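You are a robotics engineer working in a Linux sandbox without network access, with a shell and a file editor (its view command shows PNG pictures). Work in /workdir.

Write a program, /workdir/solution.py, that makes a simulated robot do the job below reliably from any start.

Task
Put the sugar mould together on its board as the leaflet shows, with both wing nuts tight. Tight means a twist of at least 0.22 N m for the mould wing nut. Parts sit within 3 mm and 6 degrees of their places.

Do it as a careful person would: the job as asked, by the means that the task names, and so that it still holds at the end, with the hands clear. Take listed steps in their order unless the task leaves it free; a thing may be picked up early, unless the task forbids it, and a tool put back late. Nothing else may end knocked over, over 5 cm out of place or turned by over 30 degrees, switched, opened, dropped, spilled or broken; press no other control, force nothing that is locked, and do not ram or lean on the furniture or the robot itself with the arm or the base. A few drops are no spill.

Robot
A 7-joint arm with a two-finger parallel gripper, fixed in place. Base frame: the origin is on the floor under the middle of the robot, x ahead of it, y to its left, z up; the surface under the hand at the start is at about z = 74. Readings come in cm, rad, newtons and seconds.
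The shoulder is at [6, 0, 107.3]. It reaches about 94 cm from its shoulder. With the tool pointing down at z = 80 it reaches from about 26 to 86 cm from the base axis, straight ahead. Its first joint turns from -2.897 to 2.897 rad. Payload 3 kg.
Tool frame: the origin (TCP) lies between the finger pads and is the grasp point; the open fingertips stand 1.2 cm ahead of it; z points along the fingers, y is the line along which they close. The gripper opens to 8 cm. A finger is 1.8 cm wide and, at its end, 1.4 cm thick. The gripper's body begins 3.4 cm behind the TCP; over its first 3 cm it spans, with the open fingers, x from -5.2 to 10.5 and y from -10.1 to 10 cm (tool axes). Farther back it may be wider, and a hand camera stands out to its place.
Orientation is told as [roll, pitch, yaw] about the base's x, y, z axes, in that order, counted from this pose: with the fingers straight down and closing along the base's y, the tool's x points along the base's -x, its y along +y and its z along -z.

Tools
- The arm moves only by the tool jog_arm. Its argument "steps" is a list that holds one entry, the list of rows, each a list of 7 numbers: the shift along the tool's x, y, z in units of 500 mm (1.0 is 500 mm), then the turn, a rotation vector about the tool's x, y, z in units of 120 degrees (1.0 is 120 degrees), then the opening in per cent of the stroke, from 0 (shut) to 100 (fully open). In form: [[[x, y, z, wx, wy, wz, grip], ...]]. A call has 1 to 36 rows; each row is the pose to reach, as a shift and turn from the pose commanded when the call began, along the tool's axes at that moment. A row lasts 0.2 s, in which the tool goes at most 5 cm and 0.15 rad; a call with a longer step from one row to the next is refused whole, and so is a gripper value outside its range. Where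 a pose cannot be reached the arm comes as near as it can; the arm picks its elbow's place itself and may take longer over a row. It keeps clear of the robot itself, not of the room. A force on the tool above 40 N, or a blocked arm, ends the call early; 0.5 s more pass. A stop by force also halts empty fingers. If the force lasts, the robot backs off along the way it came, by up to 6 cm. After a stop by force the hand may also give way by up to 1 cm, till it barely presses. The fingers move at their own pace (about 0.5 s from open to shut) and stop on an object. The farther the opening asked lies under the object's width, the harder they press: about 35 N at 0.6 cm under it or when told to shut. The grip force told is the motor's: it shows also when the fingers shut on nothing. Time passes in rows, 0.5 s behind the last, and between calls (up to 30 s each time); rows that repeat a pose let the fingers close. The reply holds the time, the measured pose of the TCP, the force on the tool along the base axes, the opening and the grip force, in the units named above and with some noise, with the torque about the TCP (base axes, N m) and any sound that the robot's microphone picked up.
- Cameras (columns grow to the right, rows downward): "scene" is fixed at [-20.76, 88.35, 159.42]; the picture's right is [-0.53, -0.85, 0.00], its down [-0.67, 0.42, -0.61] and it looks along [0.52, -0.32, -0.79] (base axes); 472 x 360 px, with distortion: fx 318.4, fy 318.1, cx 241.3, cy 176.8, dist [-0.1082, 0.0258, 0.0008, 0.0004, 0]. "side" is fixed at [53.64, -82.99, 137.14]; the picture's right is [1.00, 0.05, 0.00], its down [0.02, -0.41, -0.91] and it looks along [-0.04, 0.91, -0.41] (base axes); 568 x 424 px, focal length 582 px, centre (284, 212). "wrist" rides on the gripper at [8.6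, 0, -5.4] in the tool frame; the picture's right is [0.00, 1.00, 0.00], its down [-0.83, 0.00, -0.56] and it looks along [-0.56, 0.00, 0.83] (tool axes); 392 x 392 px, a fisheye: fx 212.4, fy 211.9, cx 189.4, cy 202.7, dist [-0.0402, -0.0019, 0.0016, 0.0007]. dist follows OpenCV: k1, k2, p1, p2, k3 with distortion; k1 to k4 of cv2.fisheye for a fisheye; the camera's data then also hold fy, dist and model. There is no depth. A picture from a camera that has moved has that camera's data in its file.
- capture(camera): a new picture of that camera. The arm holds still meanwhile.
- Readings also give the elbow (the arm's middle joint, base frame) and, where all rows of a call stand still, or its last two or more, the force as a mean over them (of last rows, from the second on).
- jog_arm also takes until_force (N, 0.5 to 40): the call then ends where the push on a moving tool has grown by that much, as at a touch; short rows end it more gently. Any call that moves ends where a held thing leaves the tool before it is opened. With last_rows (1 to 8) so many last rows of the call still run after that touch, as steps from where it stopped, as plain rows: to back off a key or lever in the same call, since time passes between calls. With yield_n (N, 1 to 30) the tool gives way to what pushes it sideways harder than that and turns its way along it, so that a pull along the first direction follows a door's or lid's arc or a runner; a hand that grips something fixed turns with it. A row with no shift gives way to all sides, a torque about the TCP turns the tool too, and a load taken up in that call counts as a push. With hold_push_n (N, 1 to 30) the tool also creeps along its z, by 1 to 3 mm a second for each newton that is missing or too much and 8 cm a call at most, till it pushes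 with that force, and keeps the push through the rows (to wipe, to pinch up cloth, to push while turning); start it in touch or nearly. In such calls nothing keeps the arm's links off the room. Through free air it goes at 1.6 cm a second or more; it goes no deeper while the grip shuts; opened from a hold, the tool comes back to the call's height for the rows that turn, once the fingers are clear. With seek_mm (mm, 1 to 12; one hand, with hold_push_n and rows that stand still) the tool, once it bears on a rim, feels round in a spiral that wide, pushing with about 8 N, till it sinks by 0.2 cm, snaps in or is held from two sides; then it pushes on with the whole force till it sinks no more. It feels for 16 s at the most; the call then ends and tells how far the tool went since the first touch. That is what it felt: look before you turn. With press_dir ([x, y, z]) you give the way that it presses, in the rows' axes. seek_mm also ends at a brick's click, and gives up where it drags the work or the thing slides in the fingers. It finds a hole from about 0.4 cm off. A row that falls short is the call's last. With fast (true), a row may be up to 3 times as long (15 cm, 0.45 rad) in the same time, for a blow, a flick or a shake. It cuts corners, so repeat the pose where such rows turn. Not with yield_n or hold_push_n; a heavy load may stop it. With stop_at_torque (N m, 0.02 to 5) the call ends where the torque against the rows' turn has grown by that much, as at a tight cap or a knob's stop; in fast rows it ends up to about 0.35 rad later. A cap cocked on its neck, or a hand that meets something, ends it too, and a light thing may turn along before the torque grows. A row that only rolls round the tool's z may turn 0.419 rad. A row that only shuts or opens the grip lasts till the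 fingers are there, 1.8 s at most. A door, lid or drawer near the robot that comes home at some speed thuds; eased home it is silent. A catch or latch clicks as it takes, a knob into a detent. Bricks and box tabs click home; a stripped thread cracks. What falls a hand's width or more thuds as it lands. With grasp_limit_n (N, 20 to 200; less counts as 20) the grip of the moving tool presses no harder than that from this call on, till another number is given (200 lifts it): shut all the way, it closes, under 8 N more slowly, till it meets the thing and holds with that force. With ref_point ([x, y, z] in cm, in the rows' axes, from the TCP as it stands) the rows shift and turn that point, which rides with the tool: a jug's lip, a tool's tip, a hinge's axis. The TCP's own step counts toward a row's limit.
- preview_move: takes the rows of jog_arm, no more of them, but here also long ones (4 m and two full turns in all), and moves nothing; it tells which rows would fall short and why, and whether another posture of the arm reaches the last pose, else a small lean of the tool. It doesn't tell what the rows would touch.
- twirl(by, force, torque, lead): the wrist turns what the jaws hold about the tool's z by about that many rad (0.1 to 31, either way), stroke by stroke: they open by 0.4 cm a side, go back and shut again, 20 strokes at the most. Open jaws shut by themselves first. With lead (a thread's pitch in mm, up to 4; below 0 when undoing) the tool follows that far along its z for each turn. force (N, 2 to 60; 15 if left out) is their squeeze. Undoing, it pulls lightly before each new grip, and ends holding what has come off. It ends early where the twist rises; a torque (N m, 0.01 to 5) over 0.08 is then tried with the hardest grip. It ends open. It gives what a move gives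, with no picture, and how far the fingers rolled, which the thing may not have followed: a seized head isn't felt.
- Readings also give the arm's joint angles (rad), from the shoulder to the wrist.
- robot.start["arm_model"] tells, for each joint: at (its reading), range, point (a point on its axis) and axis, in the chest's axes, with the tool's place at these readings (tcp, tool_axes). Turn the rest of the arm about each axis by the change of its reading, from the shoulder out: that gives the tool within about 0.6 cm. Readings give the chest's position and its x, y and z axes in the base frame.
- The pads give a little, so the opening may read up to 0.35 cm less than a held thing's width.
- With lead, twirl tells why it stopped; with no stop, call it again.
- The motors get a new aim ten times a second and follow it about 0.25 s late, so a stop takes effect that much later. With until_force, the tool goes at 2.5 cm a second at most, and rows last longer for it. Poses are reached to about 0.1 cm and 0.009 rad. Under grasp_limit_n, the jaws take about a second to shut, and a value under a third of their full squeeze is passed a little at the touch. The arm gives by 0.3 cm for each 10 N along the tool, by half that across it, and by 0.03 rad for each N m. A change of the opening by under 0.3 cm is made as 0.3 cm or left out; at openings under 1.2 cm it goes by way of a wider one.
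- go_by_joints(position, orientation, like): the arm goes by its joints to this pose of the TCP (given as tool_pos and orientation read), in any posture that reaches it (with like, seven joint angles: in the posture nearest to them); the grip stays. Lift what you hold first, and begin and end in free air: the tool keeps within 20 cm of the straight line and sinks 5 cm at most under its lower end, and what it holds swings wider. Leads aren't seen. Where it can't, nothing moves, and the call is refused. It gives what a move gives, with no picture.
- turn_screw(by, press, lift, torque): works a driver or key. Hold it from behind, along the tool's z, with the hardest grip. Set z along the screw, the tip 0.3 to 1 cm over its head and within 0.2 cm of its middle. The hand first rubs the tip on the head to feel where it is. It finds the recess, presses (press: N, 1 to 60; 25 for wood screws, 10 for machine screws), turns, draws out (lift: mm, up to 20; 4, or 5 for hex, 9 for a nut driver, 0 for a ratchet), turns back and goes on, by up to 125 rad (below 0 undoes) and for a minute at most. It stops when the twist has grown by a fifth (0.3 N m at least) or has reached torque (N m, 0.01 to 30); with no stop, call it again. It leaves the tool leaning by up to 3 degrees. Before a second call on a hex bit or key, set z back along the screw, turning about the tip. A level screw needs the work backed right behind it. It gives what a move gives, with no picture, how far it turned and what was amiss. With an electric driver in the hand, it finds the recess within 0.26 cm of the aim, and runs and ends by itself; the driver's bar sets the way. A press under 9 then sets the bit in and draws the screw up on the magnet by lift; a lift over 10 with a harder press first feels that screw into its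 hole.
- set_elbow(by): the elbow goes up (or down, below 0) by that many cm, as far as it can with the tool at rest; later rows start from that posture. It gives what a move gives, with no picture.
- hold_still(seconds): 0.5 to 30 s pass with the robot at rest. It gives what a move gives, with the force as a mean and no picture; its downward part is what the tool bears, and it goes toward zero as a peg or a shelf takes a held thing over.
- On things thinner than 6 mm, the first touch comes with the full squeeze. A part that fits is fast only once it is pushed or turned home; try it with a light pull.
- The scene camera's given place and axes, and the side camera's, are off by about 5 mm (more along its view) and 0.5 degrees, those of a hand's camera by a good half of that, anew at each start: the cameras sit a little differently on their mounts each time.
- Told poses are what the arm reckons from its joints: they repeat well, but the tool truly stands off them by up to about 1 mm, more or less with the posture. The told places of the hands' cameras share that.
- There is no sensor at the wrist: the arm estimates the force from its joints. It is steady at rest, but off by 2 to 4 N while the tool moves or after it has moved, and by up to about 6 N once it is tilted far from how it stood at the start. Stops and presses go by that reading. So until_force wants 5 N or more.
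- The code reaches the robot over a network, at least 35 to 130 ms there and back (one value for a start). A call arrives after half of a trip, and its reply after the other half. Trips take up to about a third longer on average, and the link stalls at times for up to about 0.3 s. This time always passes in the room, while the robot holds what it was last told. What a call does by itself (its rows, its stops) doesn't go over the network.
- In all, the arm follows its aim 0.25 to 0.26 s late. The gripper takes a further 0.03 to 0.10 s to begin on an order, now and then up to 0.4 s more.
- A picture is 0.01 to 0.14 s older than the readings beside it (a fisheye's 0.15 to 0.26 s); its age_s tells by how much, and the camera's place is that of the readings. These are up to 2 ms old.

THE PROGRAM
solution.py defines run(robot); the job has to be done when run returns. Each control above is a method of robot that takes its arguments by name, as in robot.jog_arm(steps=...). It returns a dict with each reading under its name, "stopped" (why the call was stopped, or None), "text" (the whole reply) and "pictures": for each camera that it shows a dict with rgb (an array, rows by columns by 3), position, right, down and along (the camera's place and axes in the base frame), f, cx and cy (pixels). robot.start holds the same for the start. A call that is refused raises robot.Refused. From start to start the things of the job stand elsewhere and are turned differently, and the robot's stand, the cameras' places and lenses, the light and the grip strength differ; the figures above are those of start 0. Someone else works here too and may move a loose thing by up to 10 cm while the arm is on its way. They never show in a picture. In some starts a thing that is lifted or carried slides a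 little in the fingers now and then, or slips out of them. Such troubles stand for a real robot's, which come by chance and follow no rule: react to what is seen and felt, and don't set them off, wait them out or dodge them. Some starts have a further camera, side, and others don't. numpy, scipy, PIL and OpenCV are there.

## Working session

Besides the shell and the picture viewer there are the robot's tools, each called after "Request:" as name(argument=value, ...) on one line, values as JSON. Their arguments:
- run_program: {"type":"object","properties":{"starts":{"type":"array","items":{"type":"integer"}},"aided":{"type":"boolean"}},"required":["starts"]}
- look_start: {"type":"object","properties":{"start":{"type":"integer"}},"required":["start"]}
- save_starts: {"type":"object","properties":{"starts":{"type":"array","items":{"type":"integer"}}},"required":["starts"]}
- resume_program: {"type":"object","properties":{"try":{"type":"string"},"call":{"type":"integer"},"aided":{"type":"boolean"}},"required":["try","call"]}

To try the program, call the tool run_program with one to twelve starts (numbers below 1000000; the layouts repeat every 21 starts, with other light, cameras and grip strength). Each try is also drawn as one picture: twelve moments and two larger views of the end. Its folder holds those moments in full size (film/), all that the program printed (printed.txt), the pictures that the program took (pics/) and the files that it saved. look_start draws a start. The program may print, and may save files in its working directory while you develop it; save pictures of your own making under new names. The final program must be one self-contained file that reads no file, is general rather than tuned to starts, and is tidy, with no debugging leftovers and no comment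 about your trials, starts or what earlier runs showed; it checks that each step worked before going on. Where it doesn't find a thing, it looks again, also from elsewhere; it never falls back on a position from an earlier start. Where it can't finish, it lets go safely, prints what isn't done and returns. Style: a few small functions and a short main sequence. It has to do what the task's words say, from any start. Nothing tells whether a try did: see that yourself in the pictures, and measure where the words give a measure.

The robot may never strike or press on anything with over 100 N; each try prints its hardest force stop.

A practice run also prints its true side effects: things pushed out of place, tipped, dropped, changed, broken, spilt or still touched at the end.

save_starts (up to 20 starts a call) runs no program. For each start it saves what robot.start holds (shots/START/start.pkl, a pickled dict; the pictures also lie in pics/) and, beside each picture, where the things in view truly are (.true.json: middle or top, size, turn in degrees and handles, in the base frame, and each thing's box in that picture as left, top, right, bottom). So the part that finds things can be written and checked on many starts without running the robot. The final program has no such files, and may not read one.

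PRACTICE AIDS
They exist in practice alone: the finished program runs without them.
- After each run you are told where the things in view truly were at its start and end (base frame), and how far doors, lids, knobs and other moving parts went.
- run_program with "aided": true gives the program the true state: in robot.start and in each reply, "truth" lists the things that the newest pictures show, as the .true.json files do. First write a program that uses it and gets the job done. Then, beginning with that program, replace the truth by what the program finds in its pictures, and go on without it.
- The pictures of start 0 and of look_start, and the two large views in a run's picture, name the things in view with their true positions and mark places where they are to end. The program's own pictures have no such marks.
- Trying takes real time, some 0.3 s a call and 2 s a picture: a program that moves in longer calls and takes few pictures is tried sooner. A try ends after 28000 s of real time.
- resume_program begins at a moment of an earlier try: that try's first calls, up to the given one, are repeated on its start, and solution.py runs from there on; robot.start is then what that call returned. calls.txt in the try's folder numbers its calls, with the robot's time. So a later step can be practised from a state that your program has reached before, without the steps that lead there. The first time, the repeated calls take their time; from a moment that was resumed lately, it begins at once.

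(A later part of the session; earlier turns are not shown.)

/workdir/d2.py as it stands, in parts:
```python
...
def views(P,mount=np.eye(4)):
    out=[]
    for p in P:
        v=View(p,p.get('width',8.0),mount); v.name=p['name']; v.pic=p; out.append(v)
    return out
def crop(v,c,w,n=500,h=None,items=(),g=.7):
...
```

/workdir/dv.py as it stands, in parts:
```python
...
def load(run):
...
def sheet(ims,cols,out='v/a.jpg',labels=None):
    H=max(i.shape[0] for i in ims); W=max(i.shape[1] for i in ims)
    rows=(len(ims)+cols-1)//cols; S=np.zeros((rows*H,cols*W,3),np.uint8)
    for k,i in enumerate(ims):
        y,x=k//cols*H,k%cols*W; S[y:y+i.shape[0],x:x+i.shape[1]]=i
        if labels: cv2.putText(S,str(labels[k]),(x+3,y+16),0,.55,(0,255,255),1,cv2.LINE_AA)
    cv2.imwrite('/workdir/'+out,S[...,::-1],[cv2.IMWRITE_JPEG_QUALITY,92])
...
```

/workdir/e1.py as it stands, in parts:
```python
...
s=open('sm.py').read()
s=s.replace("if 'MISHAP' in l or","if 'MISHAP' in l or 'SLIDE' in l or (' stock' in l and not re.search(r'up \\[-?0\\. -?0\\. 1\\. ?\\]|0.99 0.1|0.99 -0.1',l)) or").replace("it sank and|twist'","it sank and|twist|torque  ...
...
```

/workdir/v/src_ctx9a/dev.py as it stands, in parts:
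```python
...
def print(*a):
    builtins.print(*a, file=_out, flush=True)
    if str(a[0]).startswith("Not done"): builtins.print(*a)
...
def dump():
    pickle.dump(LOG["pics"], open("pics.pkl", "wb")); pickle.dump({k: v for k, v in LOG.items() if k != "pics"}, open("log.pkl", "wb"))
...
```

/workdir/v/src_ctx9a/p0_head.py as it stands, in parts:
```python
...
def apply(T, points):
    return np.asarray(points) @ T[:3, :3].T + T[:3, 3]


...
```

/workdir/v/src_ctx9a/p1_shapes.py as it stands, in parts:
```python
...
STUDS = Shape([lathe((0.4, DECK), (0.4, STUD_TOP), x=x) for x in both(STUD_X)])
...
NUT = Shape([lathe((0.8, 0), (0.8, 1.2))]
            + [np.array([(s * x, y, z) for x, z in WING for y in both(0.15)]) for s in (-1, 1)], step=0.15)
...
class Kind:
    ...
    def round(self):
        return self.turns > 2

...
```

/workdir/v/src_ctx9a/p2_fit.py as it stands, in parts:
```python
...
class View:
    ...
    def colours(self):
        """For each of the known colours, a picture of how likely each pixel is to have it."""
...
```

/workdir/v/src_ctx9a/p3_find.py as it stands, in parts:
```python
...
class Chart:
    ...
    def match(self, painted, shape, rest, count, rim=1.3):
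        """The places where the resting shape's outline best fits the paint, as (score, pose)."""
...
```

```bash
cd /workdir && grep -h -B0 -A40 "SLIDE" runs/0[3-5]*/log.txt | grep "SLIDE" | wc -l; for f in runs/0[3-5]*/log.txt; do n=$(grep -c SLIDE $f); [ $n -gt 0 ] && { echo "$f $n $(tail -1 $f | cut -c1-60)"; grep "SLIDE\|slid " $f | cut -c1-110 | head -6; }; done
```

```text
65
runs/034_start10/log.txt 1     !! t=1137.6 None ['out of reach, approached as far as th
wing nut cost 0.0 t 1074.0 SLIDE w 0 0 [0.02 1.89 0.7 ] [-0.01 -1.    0.  ] call 690
    slid [0.9, 3.5, 6.2] [ 0.97 -2.76  0.18] [ 0.94 -2.89  0.01]
runs/034_start63/log.txt 1     nut 0.06 0.57
locking peg cost 2.2 t 349.9 SLIDE w 0 0 [0.24 2.35 1.18] [ 0.52 -0.85 -0.09] call 235
    slid [-0.8, -0.5, 1.0] [-2.91 -0.14 -0.41] [-2.93 -0.17 -0.  ]
runs/034_start65/log.txt 3     !! t=2160.0 None ['hardest press of base, trunk or arm s
locking peg cost 0.0 t 319.9 SLIDE w 0 0 [-0.02  2.    1.14] [-0.   -0.99 -0.11] call 212
    slid [-1.1, 1.0, -0.8] [-0.17 -0.52 -0.08] [ -5.17 -10.92  -0.  ]
locking peg cost 0.0 t 423.8 SLIDE w 0 0 [-0.01  2.    1.24] [ 0.   -0.99 -0.11] call 272
    slid [0.8, 0.4, -0.8] [-3.94 -8.2  -0.34] [-3.88 -8.24 -0.  ]
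locking peg cost 0.0 t 535.8 SLIDE w 0 0 [-0.02  2.    1.14] [-0.   -0.99 -0.11] call 332
    slid [-2.2, 2.1, 5.2] [-2.77 -1.14 -0.06] [-2.78 -1.31 -0.  ]
runs/034_start68/log.txt 13     nut -0.03 0.45
wing nut cost 0.0 t 1474.1 SLIDE w 0 0 [0.71 1.76 0.77] [-0.24 -0.97  0.01] call 896
    slid [-0.5, 1.3, 2.4] [ 2.76  1.1  -0.17] [ 2.74  1.14 -0.01]
wing nut cost 0.0 t 1583.1 SLIDE w 0 0 [0.41 1.85 0.7 ] [-0.2  -0.98 -0.01] call 958
    slid [-0.3, -2.4, 7.2] [-0.95  2.8   0.15] [-1.07  2.9  -0.01]
wing nut cost 0.0 t 1691.2 SLIDE w 0 0 [-0.42  1.85  0.7 ] [ 0.21 -0.98  0.  ] call 1021
    slid [-2.0, 3.1, 5.9] [ 2.29 -1.75  0.18] [ 2.36 -1.91 -0.01]
runs/034_start74/log.txt 1     nut 0.05 0.62
locking peg cost 1.2 t 316.9 SLIDE w 0 0 [0.6  2.24 1.17] [ 0.3  -0.95 -0.1 ] call 230
    slid [2.7, -2.9, -0.8] [ 0.78  1.39 -0.11] [ 6.97 13.29  0.  ]
runs/045_start87/log.txt 3 Not done, because no way was found to take the locking peg. 
locking peg cost 1.2 t 1044.5 SLIDE w 0 0 [-0.49  2.2   1.16] [-0.3  -0.95 -0.1 ] call 649
    slid [2.7, -2.9, 1.8] [-2.52  1.68 -0.2 ] [-2.43  1.71 -0.  ]
locking peg cost 1.2 t 1141.0 SLIDE w 0 0 [-0.49  2.2   1.26] [-0.29 -0.95 -0.11] call 709
    slid [3.6, -1.4, 3.2] [-2.52  1.82 -0.19] [-2.43  1.66 -0.  ]
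locking peg cost 0.0 t 1241.2 SLIDE w 0 0 [-0.01  2.    1.24] [ 0.   -0.99 -0.11] call 769
    slid [0.7, -0.2, 4.3] [-2.78 -0.5  -0.08] [-2.96 -0.53  0.01]
runs/047_start87/log.txt 8 MISHAP the locking peg is no longer where it was 2279.5 [19.
locking peg cost 1.2 t 1521.6 SLIDE w 0 0 [0.45 2.2  1.16] [ 0.3  -0.95 -0.1 ] call 62
locking peg cost 1.2 t 1621.7 SLIDE w 0 0 [0.45 2.2  1.22] [ 0.3  -0.95 -0.11] call 123
locking peg cost 1.2 t 1723.2 SLIDE w 0 0 [0.46 2.2  1.26] [ 0.3  -0.95 -0.11] call 184
locking peg cost 1.2 t 1827.4 SLIDE w 0 0 [0.46 2.2  1.25] [ 0.3  -0.95 -0.11] call 245
locking peg cost 1.2 t 1931.5 SLIDE w 0 0 [0.45 2.2  1.22] [ 0.3  -0.95 -0.11] call 306
locking peg cost 1.2 t 2037.6 SLIDE w 0 0 [0.46 2.2  1.26] [ 0.3  -0.95 -0.11] call 367
runs/048_start87/log.txt 4     nut 0.07 0.66
locking peg cost 1.2 t 1511.8 SLIDE w 0 0 [0.45 2.2  1.16] [ 0.3  -0.95 -0.1 ] call 49
locking peg cost 1.2 t 1613.1 SLIDE w 0 0 [0.45 2.2  1.16] [ 0.3  -0.95 -0.11] call 110
    slid [3.5, -0.6, 0.6] [-3.06  0.28 -0.28] [-2.99  0.25  0.  ]
locking peg cost 1.2 t 1719.8 SLIDE w 0 0 [0.46 2.2  1.26] [ 0.3  -0.95 -0.11] call 172
    slid [2.6, -0.3, -0.1] [-2.65 -1.48 -0.31] [-2.62 -1.45  0.  ]
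locking peg cost 0.0 t 1828.1 SLIDE w 0 0 [-0.01  2.    1.23] [ 0.   -0.99 -0.11] call 234
runs/049_start102/log.txt 2 Not done, because no way was found to take the cross slat. S
cross slat cost 2.2 t 1004.1 SLIDE w 0 0 [0.03 0.11 4.22] [-0.    0.52 -0.85] call 629
cross slat cost 2.2 t 1422.2 SLIDE w 0 0 [ 0.02 -0.14  4.22] [ 0.   -0.52 -0.85] call 858
runs/049_start94/log.txt 2 The mould is put together and both wing nuts are tight.
wing nut cost 0.0 t 1263.3 SLIDE w 0 0 [0.03 1.89 0.7 ] [-0.01 -1.   -0.  ] call 806
    slid [-0.6, 5.8, 5.5] [ 0.88 -2.77  0.18] [ 0.82 -2.82 -0.01]
wing nut cost 0.0 t 1360.9 SLIDE w 0 0 [0.79 1.73 0.82] [-0.26 -0.97 -0.  ] call 866
    slid [0.5, 5.0, 5.2] [ 0.92 -2.74  0.29] [ 0.85 -2.82 -0.  ]
runs/050_start102/log.txt 3 MISHAP no way was found to take the cross slat 1750.4 [ 0.83
cross slat cost 2.8 t 808.8 SLIDE w 0 0 [ 0.03 -0.1   4.22] [-0.    0.64 -0.77] call 60
    slid [-1.0, 0.2, 3.0] [  3.49 -14.73  -0.03] [  3.35 -14.75   0.08]
cross slat cost 2.8 t 919.8 SLIDE w 0 0 [0.02 0.06 4.22] [ 0.   -0.64 -0.77] call 121
    slid [0.0, -0.5, 3.5] [  3.35 -14.73   0.01] [  3.31 -14.84   0.12]
cross slat cost 2.8 t 1036.7 SLIDE w 0 0 [0.02 0.06 4.22] [ 0.   -0.64 -0.77] call 182
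    slid [0.3, -0.2, 4.1] [  3.46 -14.78  -0.06] [  3.34 -14.75   0.1 ]
runs/052_start105/log.txt 1 The mould is put together and both wing nuts are tight.
locking peg cost 2.0 t 467.6 SLIDE w 0 0 [0.18 2.26 1.26] [ 0.48 -0.87 -0.1 ] call 278
    slid [1.1, 0.3, 0.7] [-2.84 -0.22 -0.32] [-2.86 -0.22  0.  ]
runs/054_start115/log.txt 20     !! t=4074.4 None ['out of reach, approached as far as th
cross slat cost 0.0 t 1198.1 SLIDE w 0 0 [0.   1.54 1.44] [-0. -1.  0.] call 769
    slid [4.4, -0.7, 5.3] [-5.3   2.45  0.09] [-5.49  2.43  0.03]
cross slat cost 0.0 t 1469.5 SLIDE w 0 0 [0.   1.54 1.44] [-0. -1.  0.] call 916
    slid [0.5, 0.4, -0.3] [ 0.58 -0.65  0.12] [ 3.54 -4.81  0.03]
cross slat cost 0.0 t 1632.7 SLIDE w 0 0 [0.   1.54 1.44] [-0. -1.  0.] call 994
    slid [-1.3, 2.1, 1.5] [ 0.5  -0.71  0.12] [ 3.52 -4.83  0.04]
runs/054_start123/log.txt 3 Not done, because no way was found to take the wing nut. Sti
wing nut cost 0.0 t 1921.4 SLIDE w 0 0 [1.71 0.02 3.35] [-0.06 -0.02 -1.  ] call 1164
wing nut cost 1.2 t 2043.8 SLIDE w 0 0 [ 3.06 -0.16  3.01] [-0.31  0.19 -0.93] call 1223
wing nut cost 1.2 t 2080.6 SLIDE w 0 0 [ 2.89 -0.18  3.19] [-0.25  0.5  -0.83] call 1228
```

```bash
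cd /workdir && cat show.py; python show.py 054_start123 149 150 151 152 153 154 175 176 177 178 179 180 w=9 tcp=1
```

```text
"show.py run i j k ... [w=cm] : logged pictures with the fits drawn on"
exec(open('d2.py').read())
run=sys.argv[1]; P=load(run); L=pickle.load(open(glob.glob(f'runs/{run}/log.pkl')[0],'rb')); opt=dict(a.split('=') for a in sys.argv[2:] if '=' in a); ims=[]
S=dict(BOARD=BOARD,RAIL=RAIL,BLOCK=BLOCK,SLAT=SLAT,COMB=COMB,BAR=BAR,PEG=PEG,NUT=NUT)
I=[int(a) for a in sys.argv[2:] if '=' not in a]; z=float(opt.get('z',1.3))
for i in I:
    v=views([P[i]],P[i]['mount'])[0]; F=[f for f in L['fits'] if f['pic']==i and f['name'] in S] if opt.get('fit','1')=='1' else []
    if 'w' in opt:
        c=F[0]['T'][:3,3] if F and 'tcp' not in opt else apply(v.tool,(0,0,float(opt.get('tcp',2))))
        ims.append(crop(v,c,float(opt['w']),int(300*z),items=[(S[f['name']],f['T']) for f in F]))
    else:
        im=cv2.resize(gam(P[i]['rgb'][:330]),None,fx=z,fy=z,interpolation=cv2.INTER_CUBIC)
        for f in F:
            sh=S[f['name']]
            for x,y in (v.project(apply(f['T'],sh.points[outline(v,sh,f['T'])]))+.5)*z-.5: cv2.circle(im,(int(x*16),int(y*16)),12,(0,255,255),-1,cv2.LINE_AA,4)
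        ims.append(im)
sheet(ims,int(opt.get('c',3)),labels=I)
```

View /workdir/v/a.jpg

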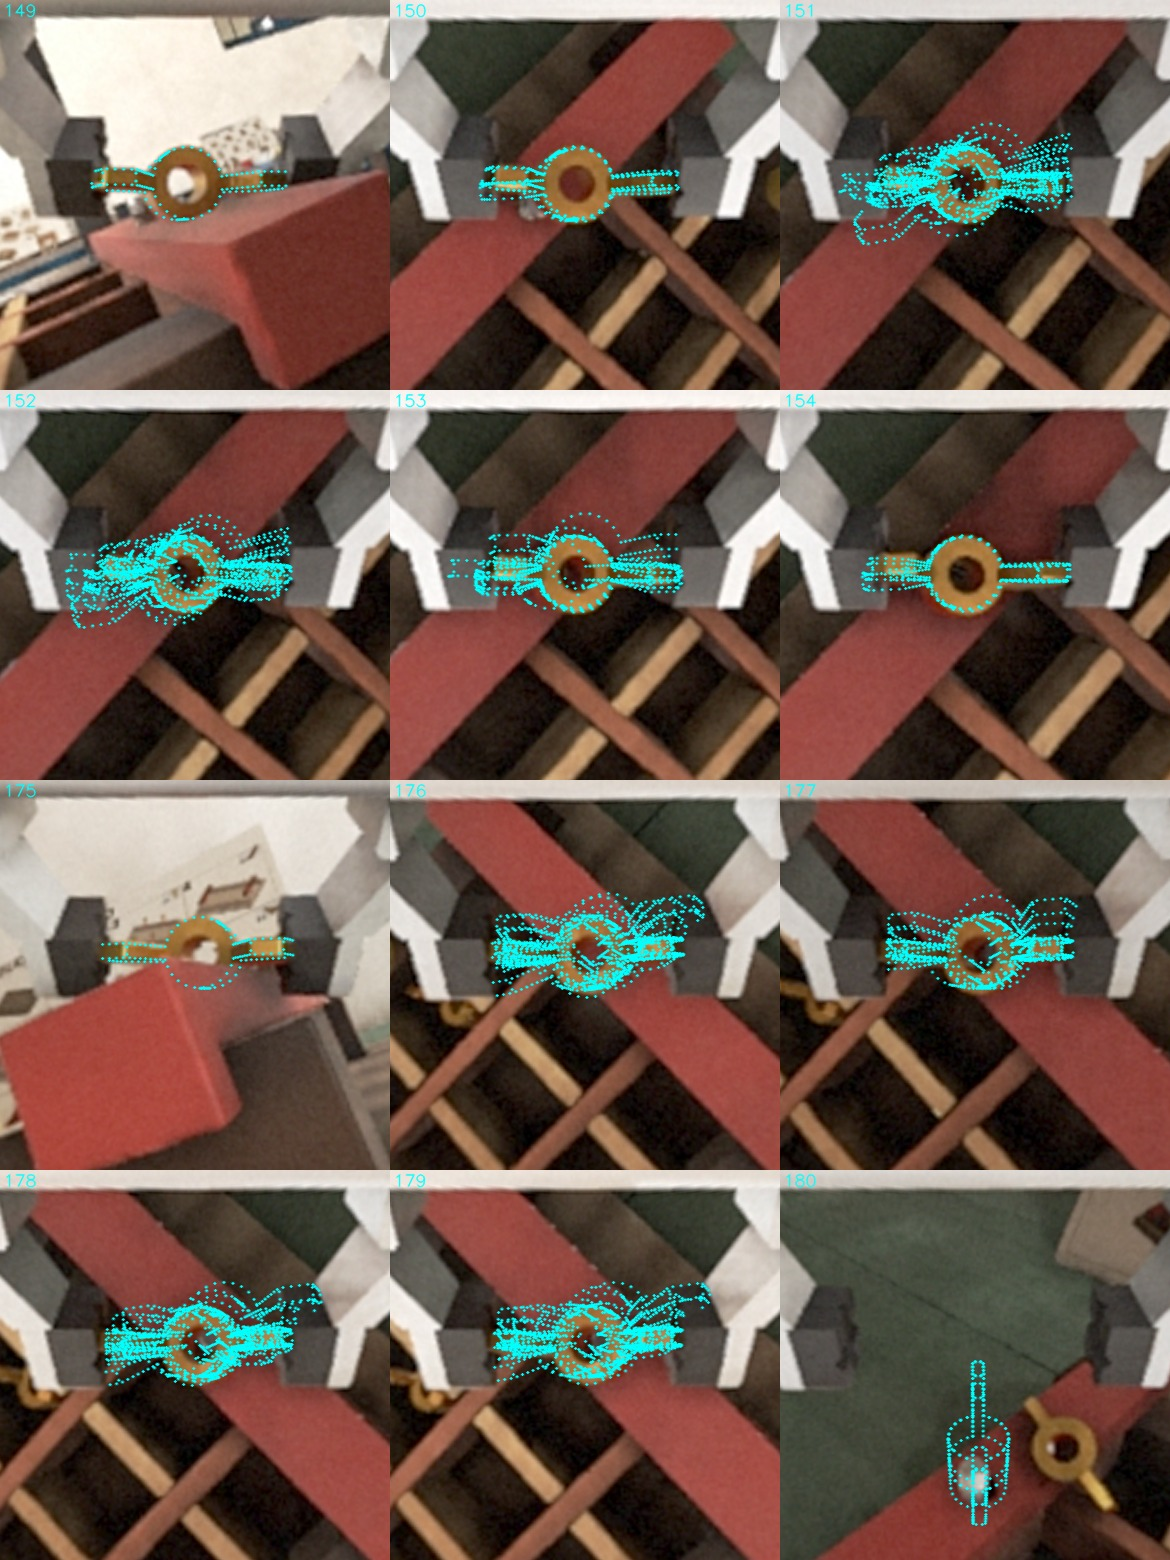

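```bash
cd /workdir && cat > t20.py <<'E'
"t20.py run i j k: the chosen in-hand pose of the nut, and stud"
exec(open('d2.py').read())
run=sys.argv[1]; P=load(run); L=pickle.load(open(glob.glob(f'runs/{run}/log.pkl')[0],'rb')); ims=[]
I=[int(a) for a in sys.argv[2:]]
for i in I:
    v=views([P[i]],P[i]['mount'])[0]; F=[f for f in L['fits'] if f['pic']==i and f['name']=='NUT']; M=[f for f in L['fits'] if f['pic']==i and f['name']=='MOULD']
    G=F[:-1] if F[0]['by']=='check_hold' else F
    b=G[0]
    for f in G[1:]:
        if f['share']>b['share']+.05: b=f
    T=b['T']; H=inv(v.tool)@T
    print(i,'share %.2f'%b['share'],'tips',apply(H,(0,0,1.65)).round(2),'foot',H[:3,3].round(2),'axis',H[:3,2].round(2),'wing',H[:3,0].round(2),'open',P[i]['width'],'board',(inv(M[0]['T'])@T)[:3,3].round(2) if M else '')
    c=apply(v.tool,(0,0,1))
    ims.append(crop(v,c,6.5,400,h=4)); ims.append(crop(v,c,6.5,400,h=4,items=[(NUT,T)]+[(STUDS,m['T']) for m in M]))
sheet(ims,4,labels=[i for i in I for _ in (0,1)])
E
python t20.py 054_start123 149 150 151 152 153 154 175 176 177 178 179
```

```text
149 share 0.60 tips [0.57 0.04 0.17] foot [-0.62  0.47  1.24] axis [ 0.72 -0.26 -0.65] wing [-0.2  -0.97  0.17] open 3.96 board 
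150 share 0.65 tips [0.77 0.03 0.15] foot [-0.52  0.41  1.11] axis [ 0.78 -0.23 -0.58] wing [-0.21 -0.97  0.09] open 3.93 board [-13.45   0.23  10.39]
151 share 0.46 tips [0.79 0.03 0.15] foot [-0.53  0.42  1.06] axis [ 0.8  -0.24 -0.55] wing [-0.21 -0.97  0.11] open 3.93 board [-13.33  -0.04   8.41]
152 share 0.55 tips [0.82 0.1  0.1 ] foot [-0.54  0.42  0.97] axis [ 0.83 -0.2  -0.53] wing [-0.17 -0.98  0.1 ] open 3.93 board [-13.64   0.15   8.49]
153 share 0.59 tips [0.72 0.12 0.11] foot [-0.57  0.38  1.11] axis [ 0.78 -0.16 -0.61] wing [-0.12 -0.99  0.1 ] open 3.93 board [-13.13  -0.08   8.33]
154 share 0.60 tips [0.96 0.14 0.01] foot [-0.41  0.34  0.91] axis [ 0.83 -0.12 -0.55] wing [-0.12 -0.99  0.04] open 3.93 board 
175 share 0.42 tips [0.32 0.03 0.09] foot [-0.9  -0.39  1.11] axis [ 0.74  0.26 -0.62] wing [ 0.19 -0.97 -0.17] open 3.96 board 
176 share 0.47 tips [0.27 0.04 0.09] foot [-0.96 -0.4   1.09] axis [ 0.75  0.27 -0.61] wing [ 0.22 -0.96 -0.16] open 3.96 board [-13.41   0.    10.37]
177 share 0.57 tips [0.28 0.06 0.18] foot [-1.02 -0.33  1.12] axis [ 0.79  0.24 -0.57] wing [ 0.18 -0.97 -0.16] open 3.96 board [-13.38  -0.11   8.37]
178 share 0.50 tips [0.22 0.05 0.13] foot [-1.04 -0.35  1.11] axis [ 0.77  0.24 -0.59] wing [ 0.19 -0.97 -0.15] open 3.96 board [-13.41   0.08   8.41]
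179 share 0.46 tips [0.2  0.04 0.14] foot [-1.05 -0.37  1.13] axis [ 0.76  0.25 -0.6 ] wing [ 0.21 -0.97 -0.14] open 3.96 board [-13.43  -0.04   8.36]
```

View /workdir/v/a.jpg

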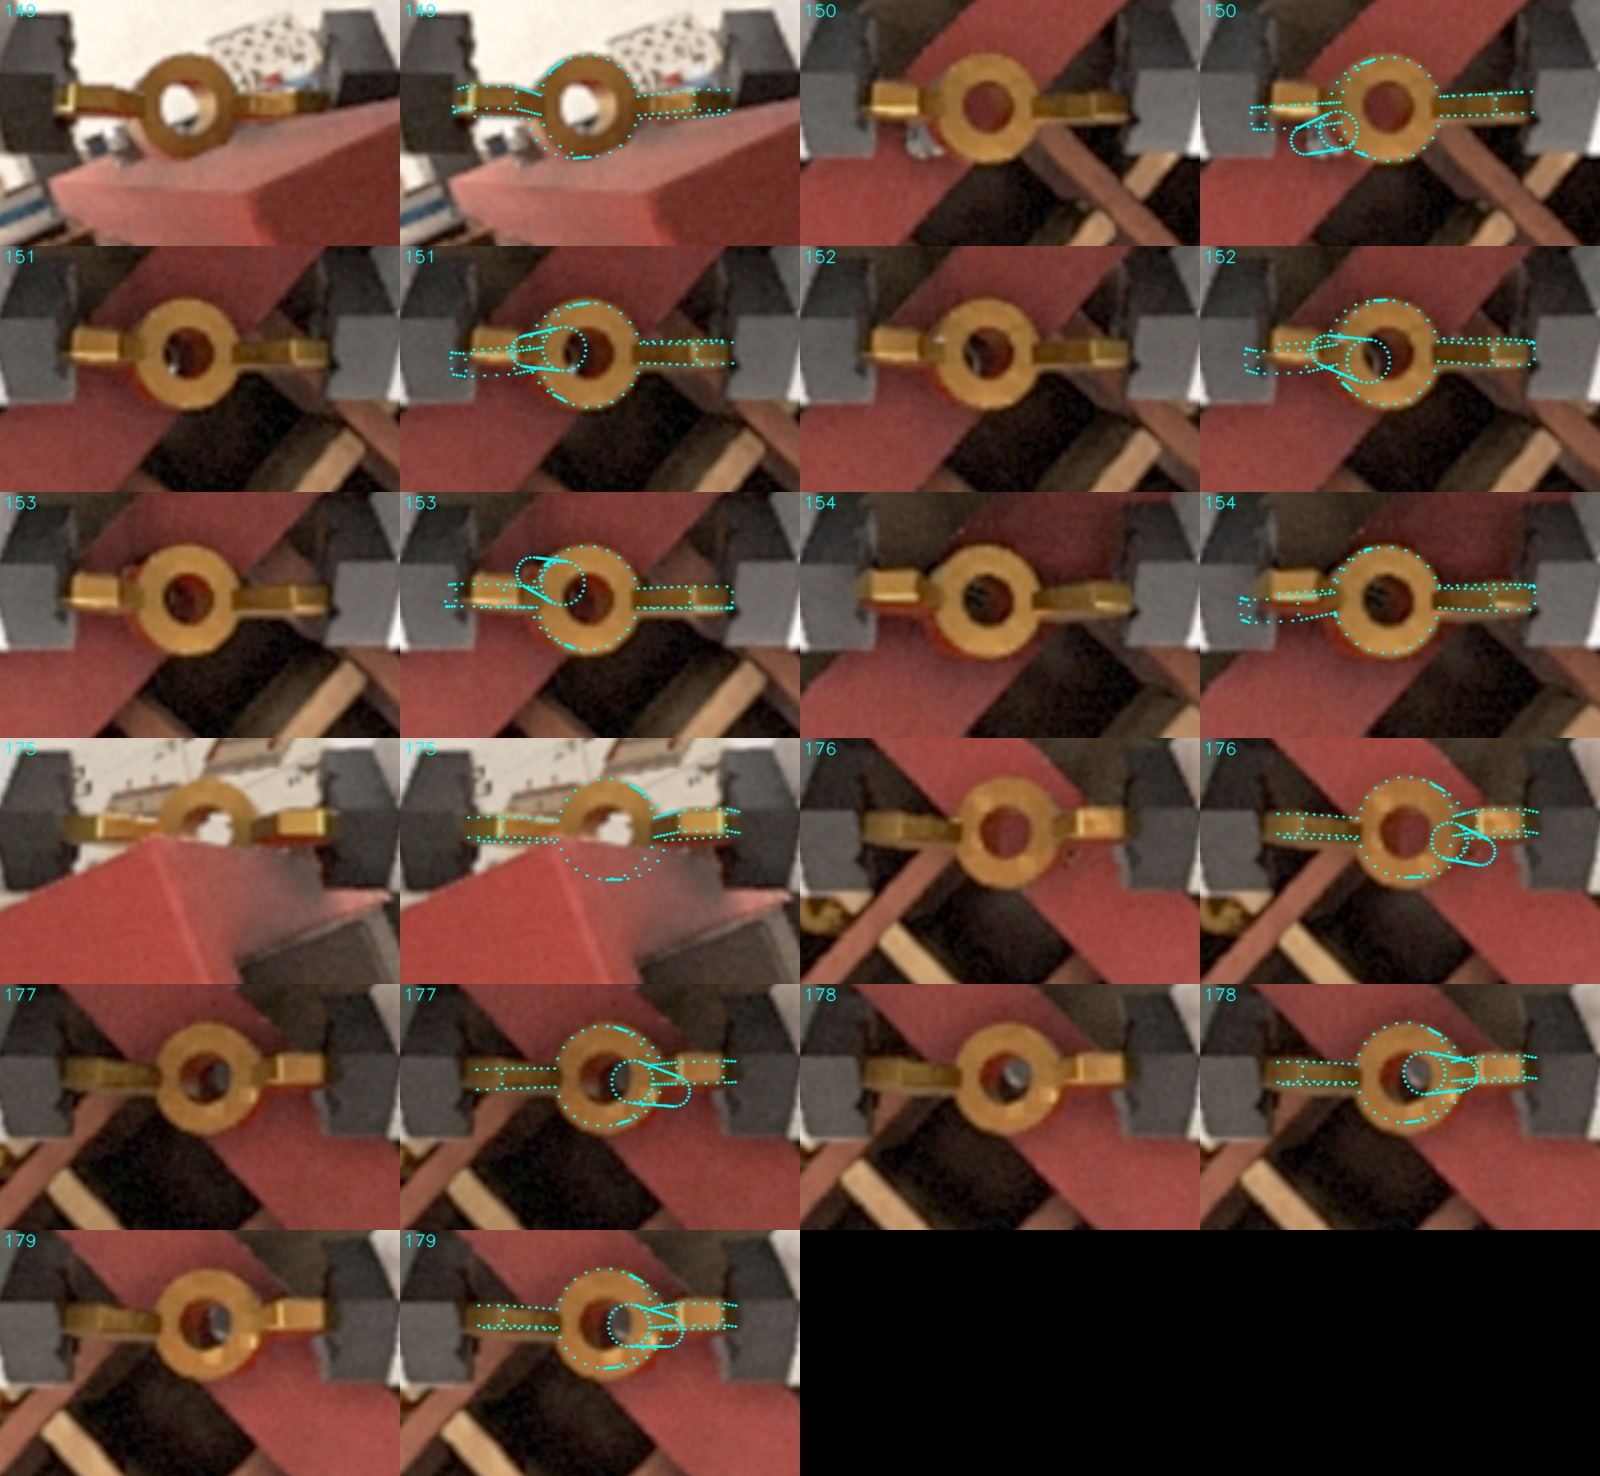

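```bash
cd /workdir && cat > t21.py <<'E'
exec(open('d2.py').read())
ims=[];lab=[]
for a in sys.argv[1:]:
    run,I=a.split(':'); P=load(run)
    for i in map(int,I.split(',')):
        v=views([P[i]],P[i]['mount'])[0]; c=apply(v.tool,(0,0,1))
        ims.append(crop(v,c,6.5,300,h=3.6)); y=v.colours['yellow']; v.rgb=np.dstack([y*255,y*255,v.colours['beech']*255]); ims.append(crop(v,c,6.5,300,h=3.6,g=1)); lab+=[run[-3:]+':%d'%i,'']
sheet(ims,4,labels=lab)
E
python - <<'E'
import glob,pickle
for r in sorted(glob.glob('/workdir/runs/05[24]*')):
    L=pickle.load(open(r+'/log.pkl','rb')); print(r.split('/')[-1],sorted({f['pic'] for f in L['fits'] if f['name']=='NUT' and f['by']=='check_hold'}))
E
python t21.py 054_start123:150,153,176,179
```

```text
052_start105 [51, 137, 138, 139, 140, 141, 174, 177, 178, 179, 180, 181]
052_start106 [143, 144, 145, 146, 147, 164, 165, 166]
052_start107 [140, 141, 142, 175, 178, 179, 180, 181]
052_start108 [153, 157, 174, 191, 208, 225, 242, 259, 275, 276, 277, 278, 279, 296, 299, 300, 301, 302]
052_start109 [191, 192, 193, 194, 211, 214, 215, 216, 217, 218]
052_start110 [145, 146, 147, 148, 149, 166, 167, 168, 169]
052_start111 [155, 156, 157, 158, 159, 177, 178, 179, 180]
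052_start112 [120, 121, 122, 140, 143, 144, 145, 146]
052_start113 [119, 120, 121, 138, 141, 142, 143]
052_start114 [139, 140, 141, 142, 143, 160, 163, 164, 165, 166]
054_start115 [213]
054_start116 [122, 123, 124, 141, 144, 145]
054_start117 [180, 181, 182, 183, 216, 217, 218, 219]
054_start118 [169, 170, 171, 172, 189, 190, 191]
054_start119 [141, 142, 143, 144, 161, 162, 163]
054_start120 [123, 124, 125, 126, 143, 144, 145, 146, 147]
054_start121 [137, 138, 139, 140, 141, 159, 160, 161, 162]
054_start122 [163, 164, 165, 166, 167, 185, 186, 187, 188, 189, 190, 191, 193, 209, 212, 213, 214, 215, 216]
054_start123 [147, 150, 151, 152, 153, 154, 155, 173, 176, 177, 178, 179]
054_start124 [147, 148, 164, 167, 168, 169, 170, 171]
```

```bash
cd /workdir && python t21.py 054_start123:153,179 054_start122:166,188 054_start116:124 054_start117:182 054_start118:171 054_start119:143 054_start120:125 054_start121:140 054_start124:170 052_start114:165 052_start110:148 052_start109:217 052_start106:146 052_start111:158
```

```text
(no output)
```

View /workdir/v/a.jpg

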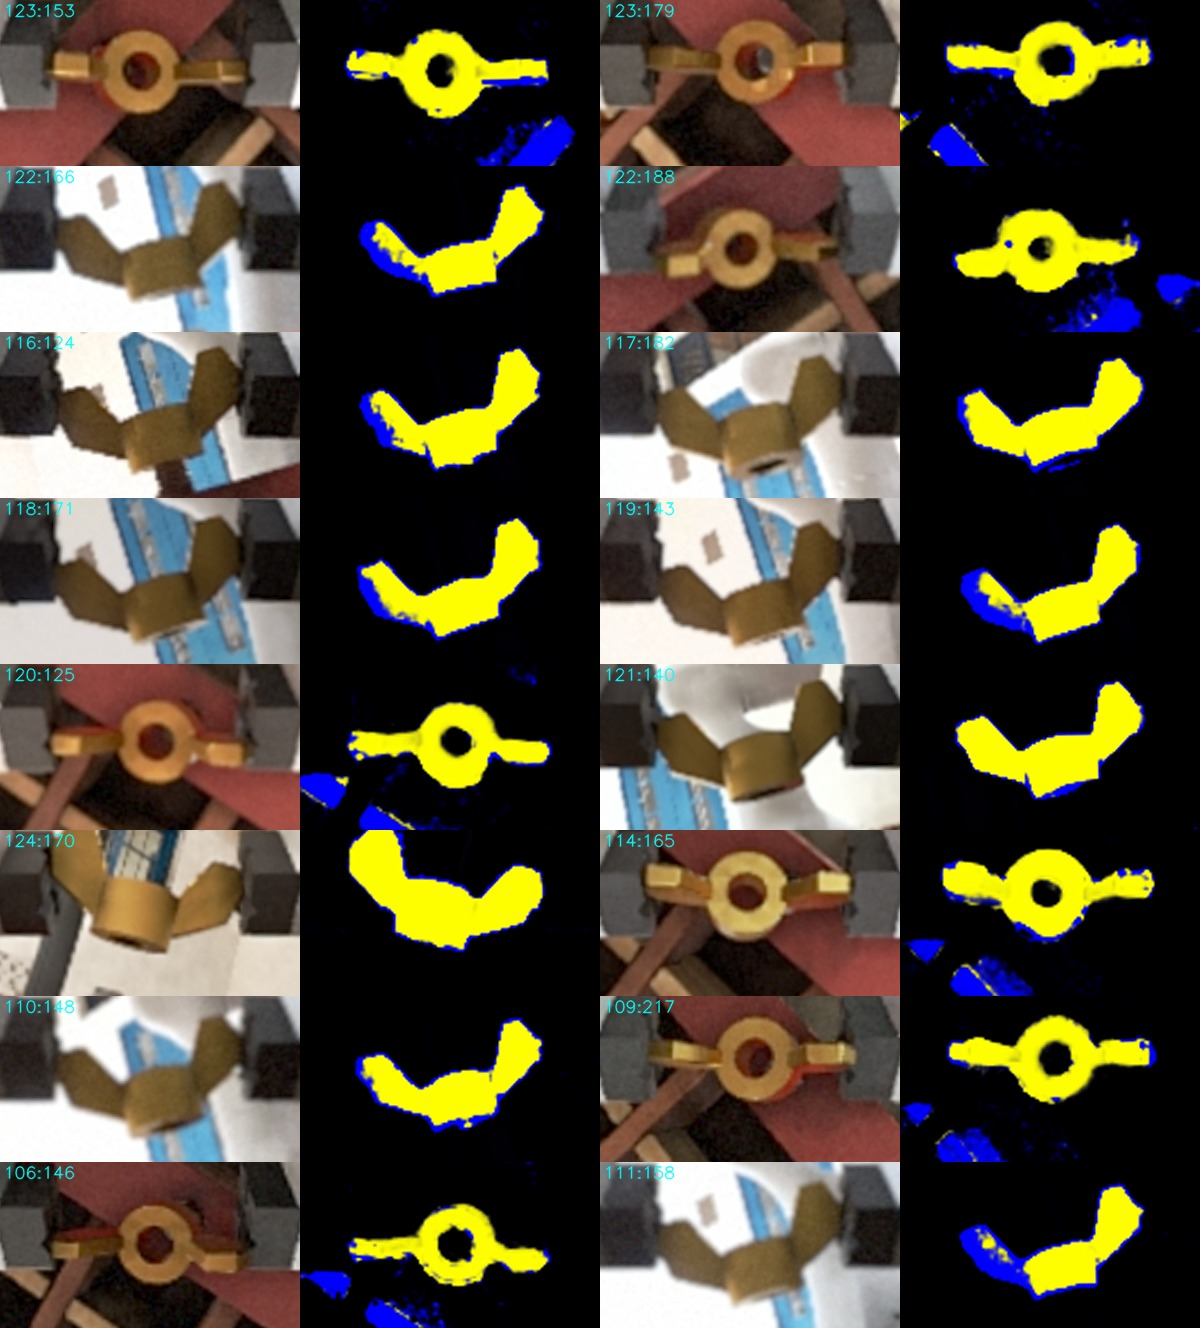

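```bash
cd /workdir && cat dv.py | head -30; cat > t22.py <<'E'
"collect nut carries"
exec(open('d2.py').read())
import re
seqs=[]
for r in sorted(glob.glob('runs/04[5-9]*')+glob.glob('runs/05[24]*')):
    if not os.path.exists(r+'/log.pkl'): continue
    L=pickle.load(open(r+'/log.pkl','rb')); run=r.split('/')[1]; P=None; cur=None
    lines=open(r+'/log.txt').read().split('\n')
    for n,l in enumerate(lines):
        m=re.match(r'\s+#(\d+) (take|check_hold) NUT',l)
        if ' cost ' in l: cur=None; direct='direct' in l
        if m and direct:
            i=int(m.group(1))
            if P is None: P=load(run)
            if m.group(2)=='take':
                f=[f for f in L['fits'] if f['pic']==i and f['name']=='NUT'][0]; cur=dict(run=run,T0=f['T0'],pics=[P[i]],idx=[i],down=None,M=[None]); seqs.append(cur)
            elif cur and cur['down'] is None and i not in cur['idx']:
                cur['pics'].append(P[i]); cur['idx'].append(i); cur['M'].append(([f['T'] for f in L['fits'] if f['pic']==i and f['name']=='MOULD']+[None])[0])
                F=[f for f in L['fits'] if f['pic']==i and f['name']=='NUT'][:-1]; b=F[0]
                for f in F[1:]:
                    if f['share']>b['share']+.05: b=f
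                cur['old']=inv(P[i]['tool'])@b['T']
        if cur and l.strip().startswith('down') and cur['down'] is None:
            cur['down']=float(l.split()[1]); cur['stopped']='force on the tool changed' in lines[n-1]; cur['after']=' | '.join(x.strip()[:110] for x in lines[n+1:n+22] if 'since the first' in x or 'felt' in x)[:0]
            nxt=[x for x in lines[n+1:n+40] if re.match(r'\s+(felt|nut) ',x)][:2]; cur['after']=[x.split()[:2] for x in nxt]
seqs=[s for s in seqs if s['down'] is not None]
pickle.dump(seqs,open('v/nutseq.pkl','wb')); print(len(seqs))
E
python t22.py
```

```text
import sys; sys.path.insert(0,'/workdir/src')
from geo import *
import pickle,glob
def load(run):
    f=(glob.glob(f'/workdir/runs/{run}/pics.pkl')+glob.glob(f'/workdir/runs/{run}*/pics.pkl'))[0]; P=pickle.load(open(f,'rb'))
    if 'rgb' not in P[0]:
        import json
        F=sorted(glob.glob(f[:-4]+'/*_wrist.json'),key=lambda n:int(n.split('/')[-1].split('_')[0])); F=[n for n in F if '/000_' not in n]
        class Lazy(dict):
            def __missing__(s,k):
                if k!='rgb': raise KeyError(k)
                return cv2.imread(s['file'][:-4]+'png')[...,::-1]
        P=[Lazy(p,file=n) for p,n in zip(P,F)]
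    return P
def aim(pic,c,w,n=600,h=None,gamma=0.75):
    "virtual pinhole view centred on c, w cm wide at c, z up"
    h=h or w; p=np.asarray(pic['position']); d=np.asarray(c,float)-p; d/=np.linalg.norm(d)
    r=-np.asarray(pic['right']); r=r-d*(r@d); r/=np.linalg.norm(r); dn=np.cross(d,r)
    A,B=np.meshgrid(np.linspace(-w/2,w/2,n),np.linspace(-h/2,h/2,int(n*h/w)))
    uv=project(pic,np.asarray(c)+A[...,None]*r+B[...,None]*dn).astype(np.float32)
    return gam(cv2.remap(pic['rgb'],uv[...,0],uv[...,1],cv2.INTER_CUBIC),gamma)
def gam(im,g=0.75): return (255*(im/255.)**g).astype(np.uint8)
def sheet(ims,cols,out='v/a.jpg',labels=None):
    H=max(i.shape[0] for i in ims); W=max(i.shape[1] for i in ims)
    rows=(len(ims)+cols-1)//cols; S=np.zeros((rows*H,cols*W,3),np.uint8)
    for k,i in enumerate(ims):
        y,x=k//cols*H,k%cols*W; S[y:y+i.shape[0],x:x+i.shape[1]]=i
        if labels: cv2.putText(S,str(labels[k]),(x+3,y+16),0,.55,(0,255,255),1,cv2.LINE_AA)
    cv2.imwrite('/workdir/'+out,S[...,::-1],[cv2.IMWRITE_JPEG_QUALITY,92])
import jsonTraceback (most recent call last):
  File "/workdir/t22.py", line 27, in <module>
    pickle.dump(seqs,open('v/nutseq.pkl','wb')); print(len(seqs))
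    ~~~~~~~~~~~^^^^^^^^^^^^^^^^^^^^^^^^^^^^^^^^
AttributeError: Can't get local object 'load.<locals>.Lazy'
```

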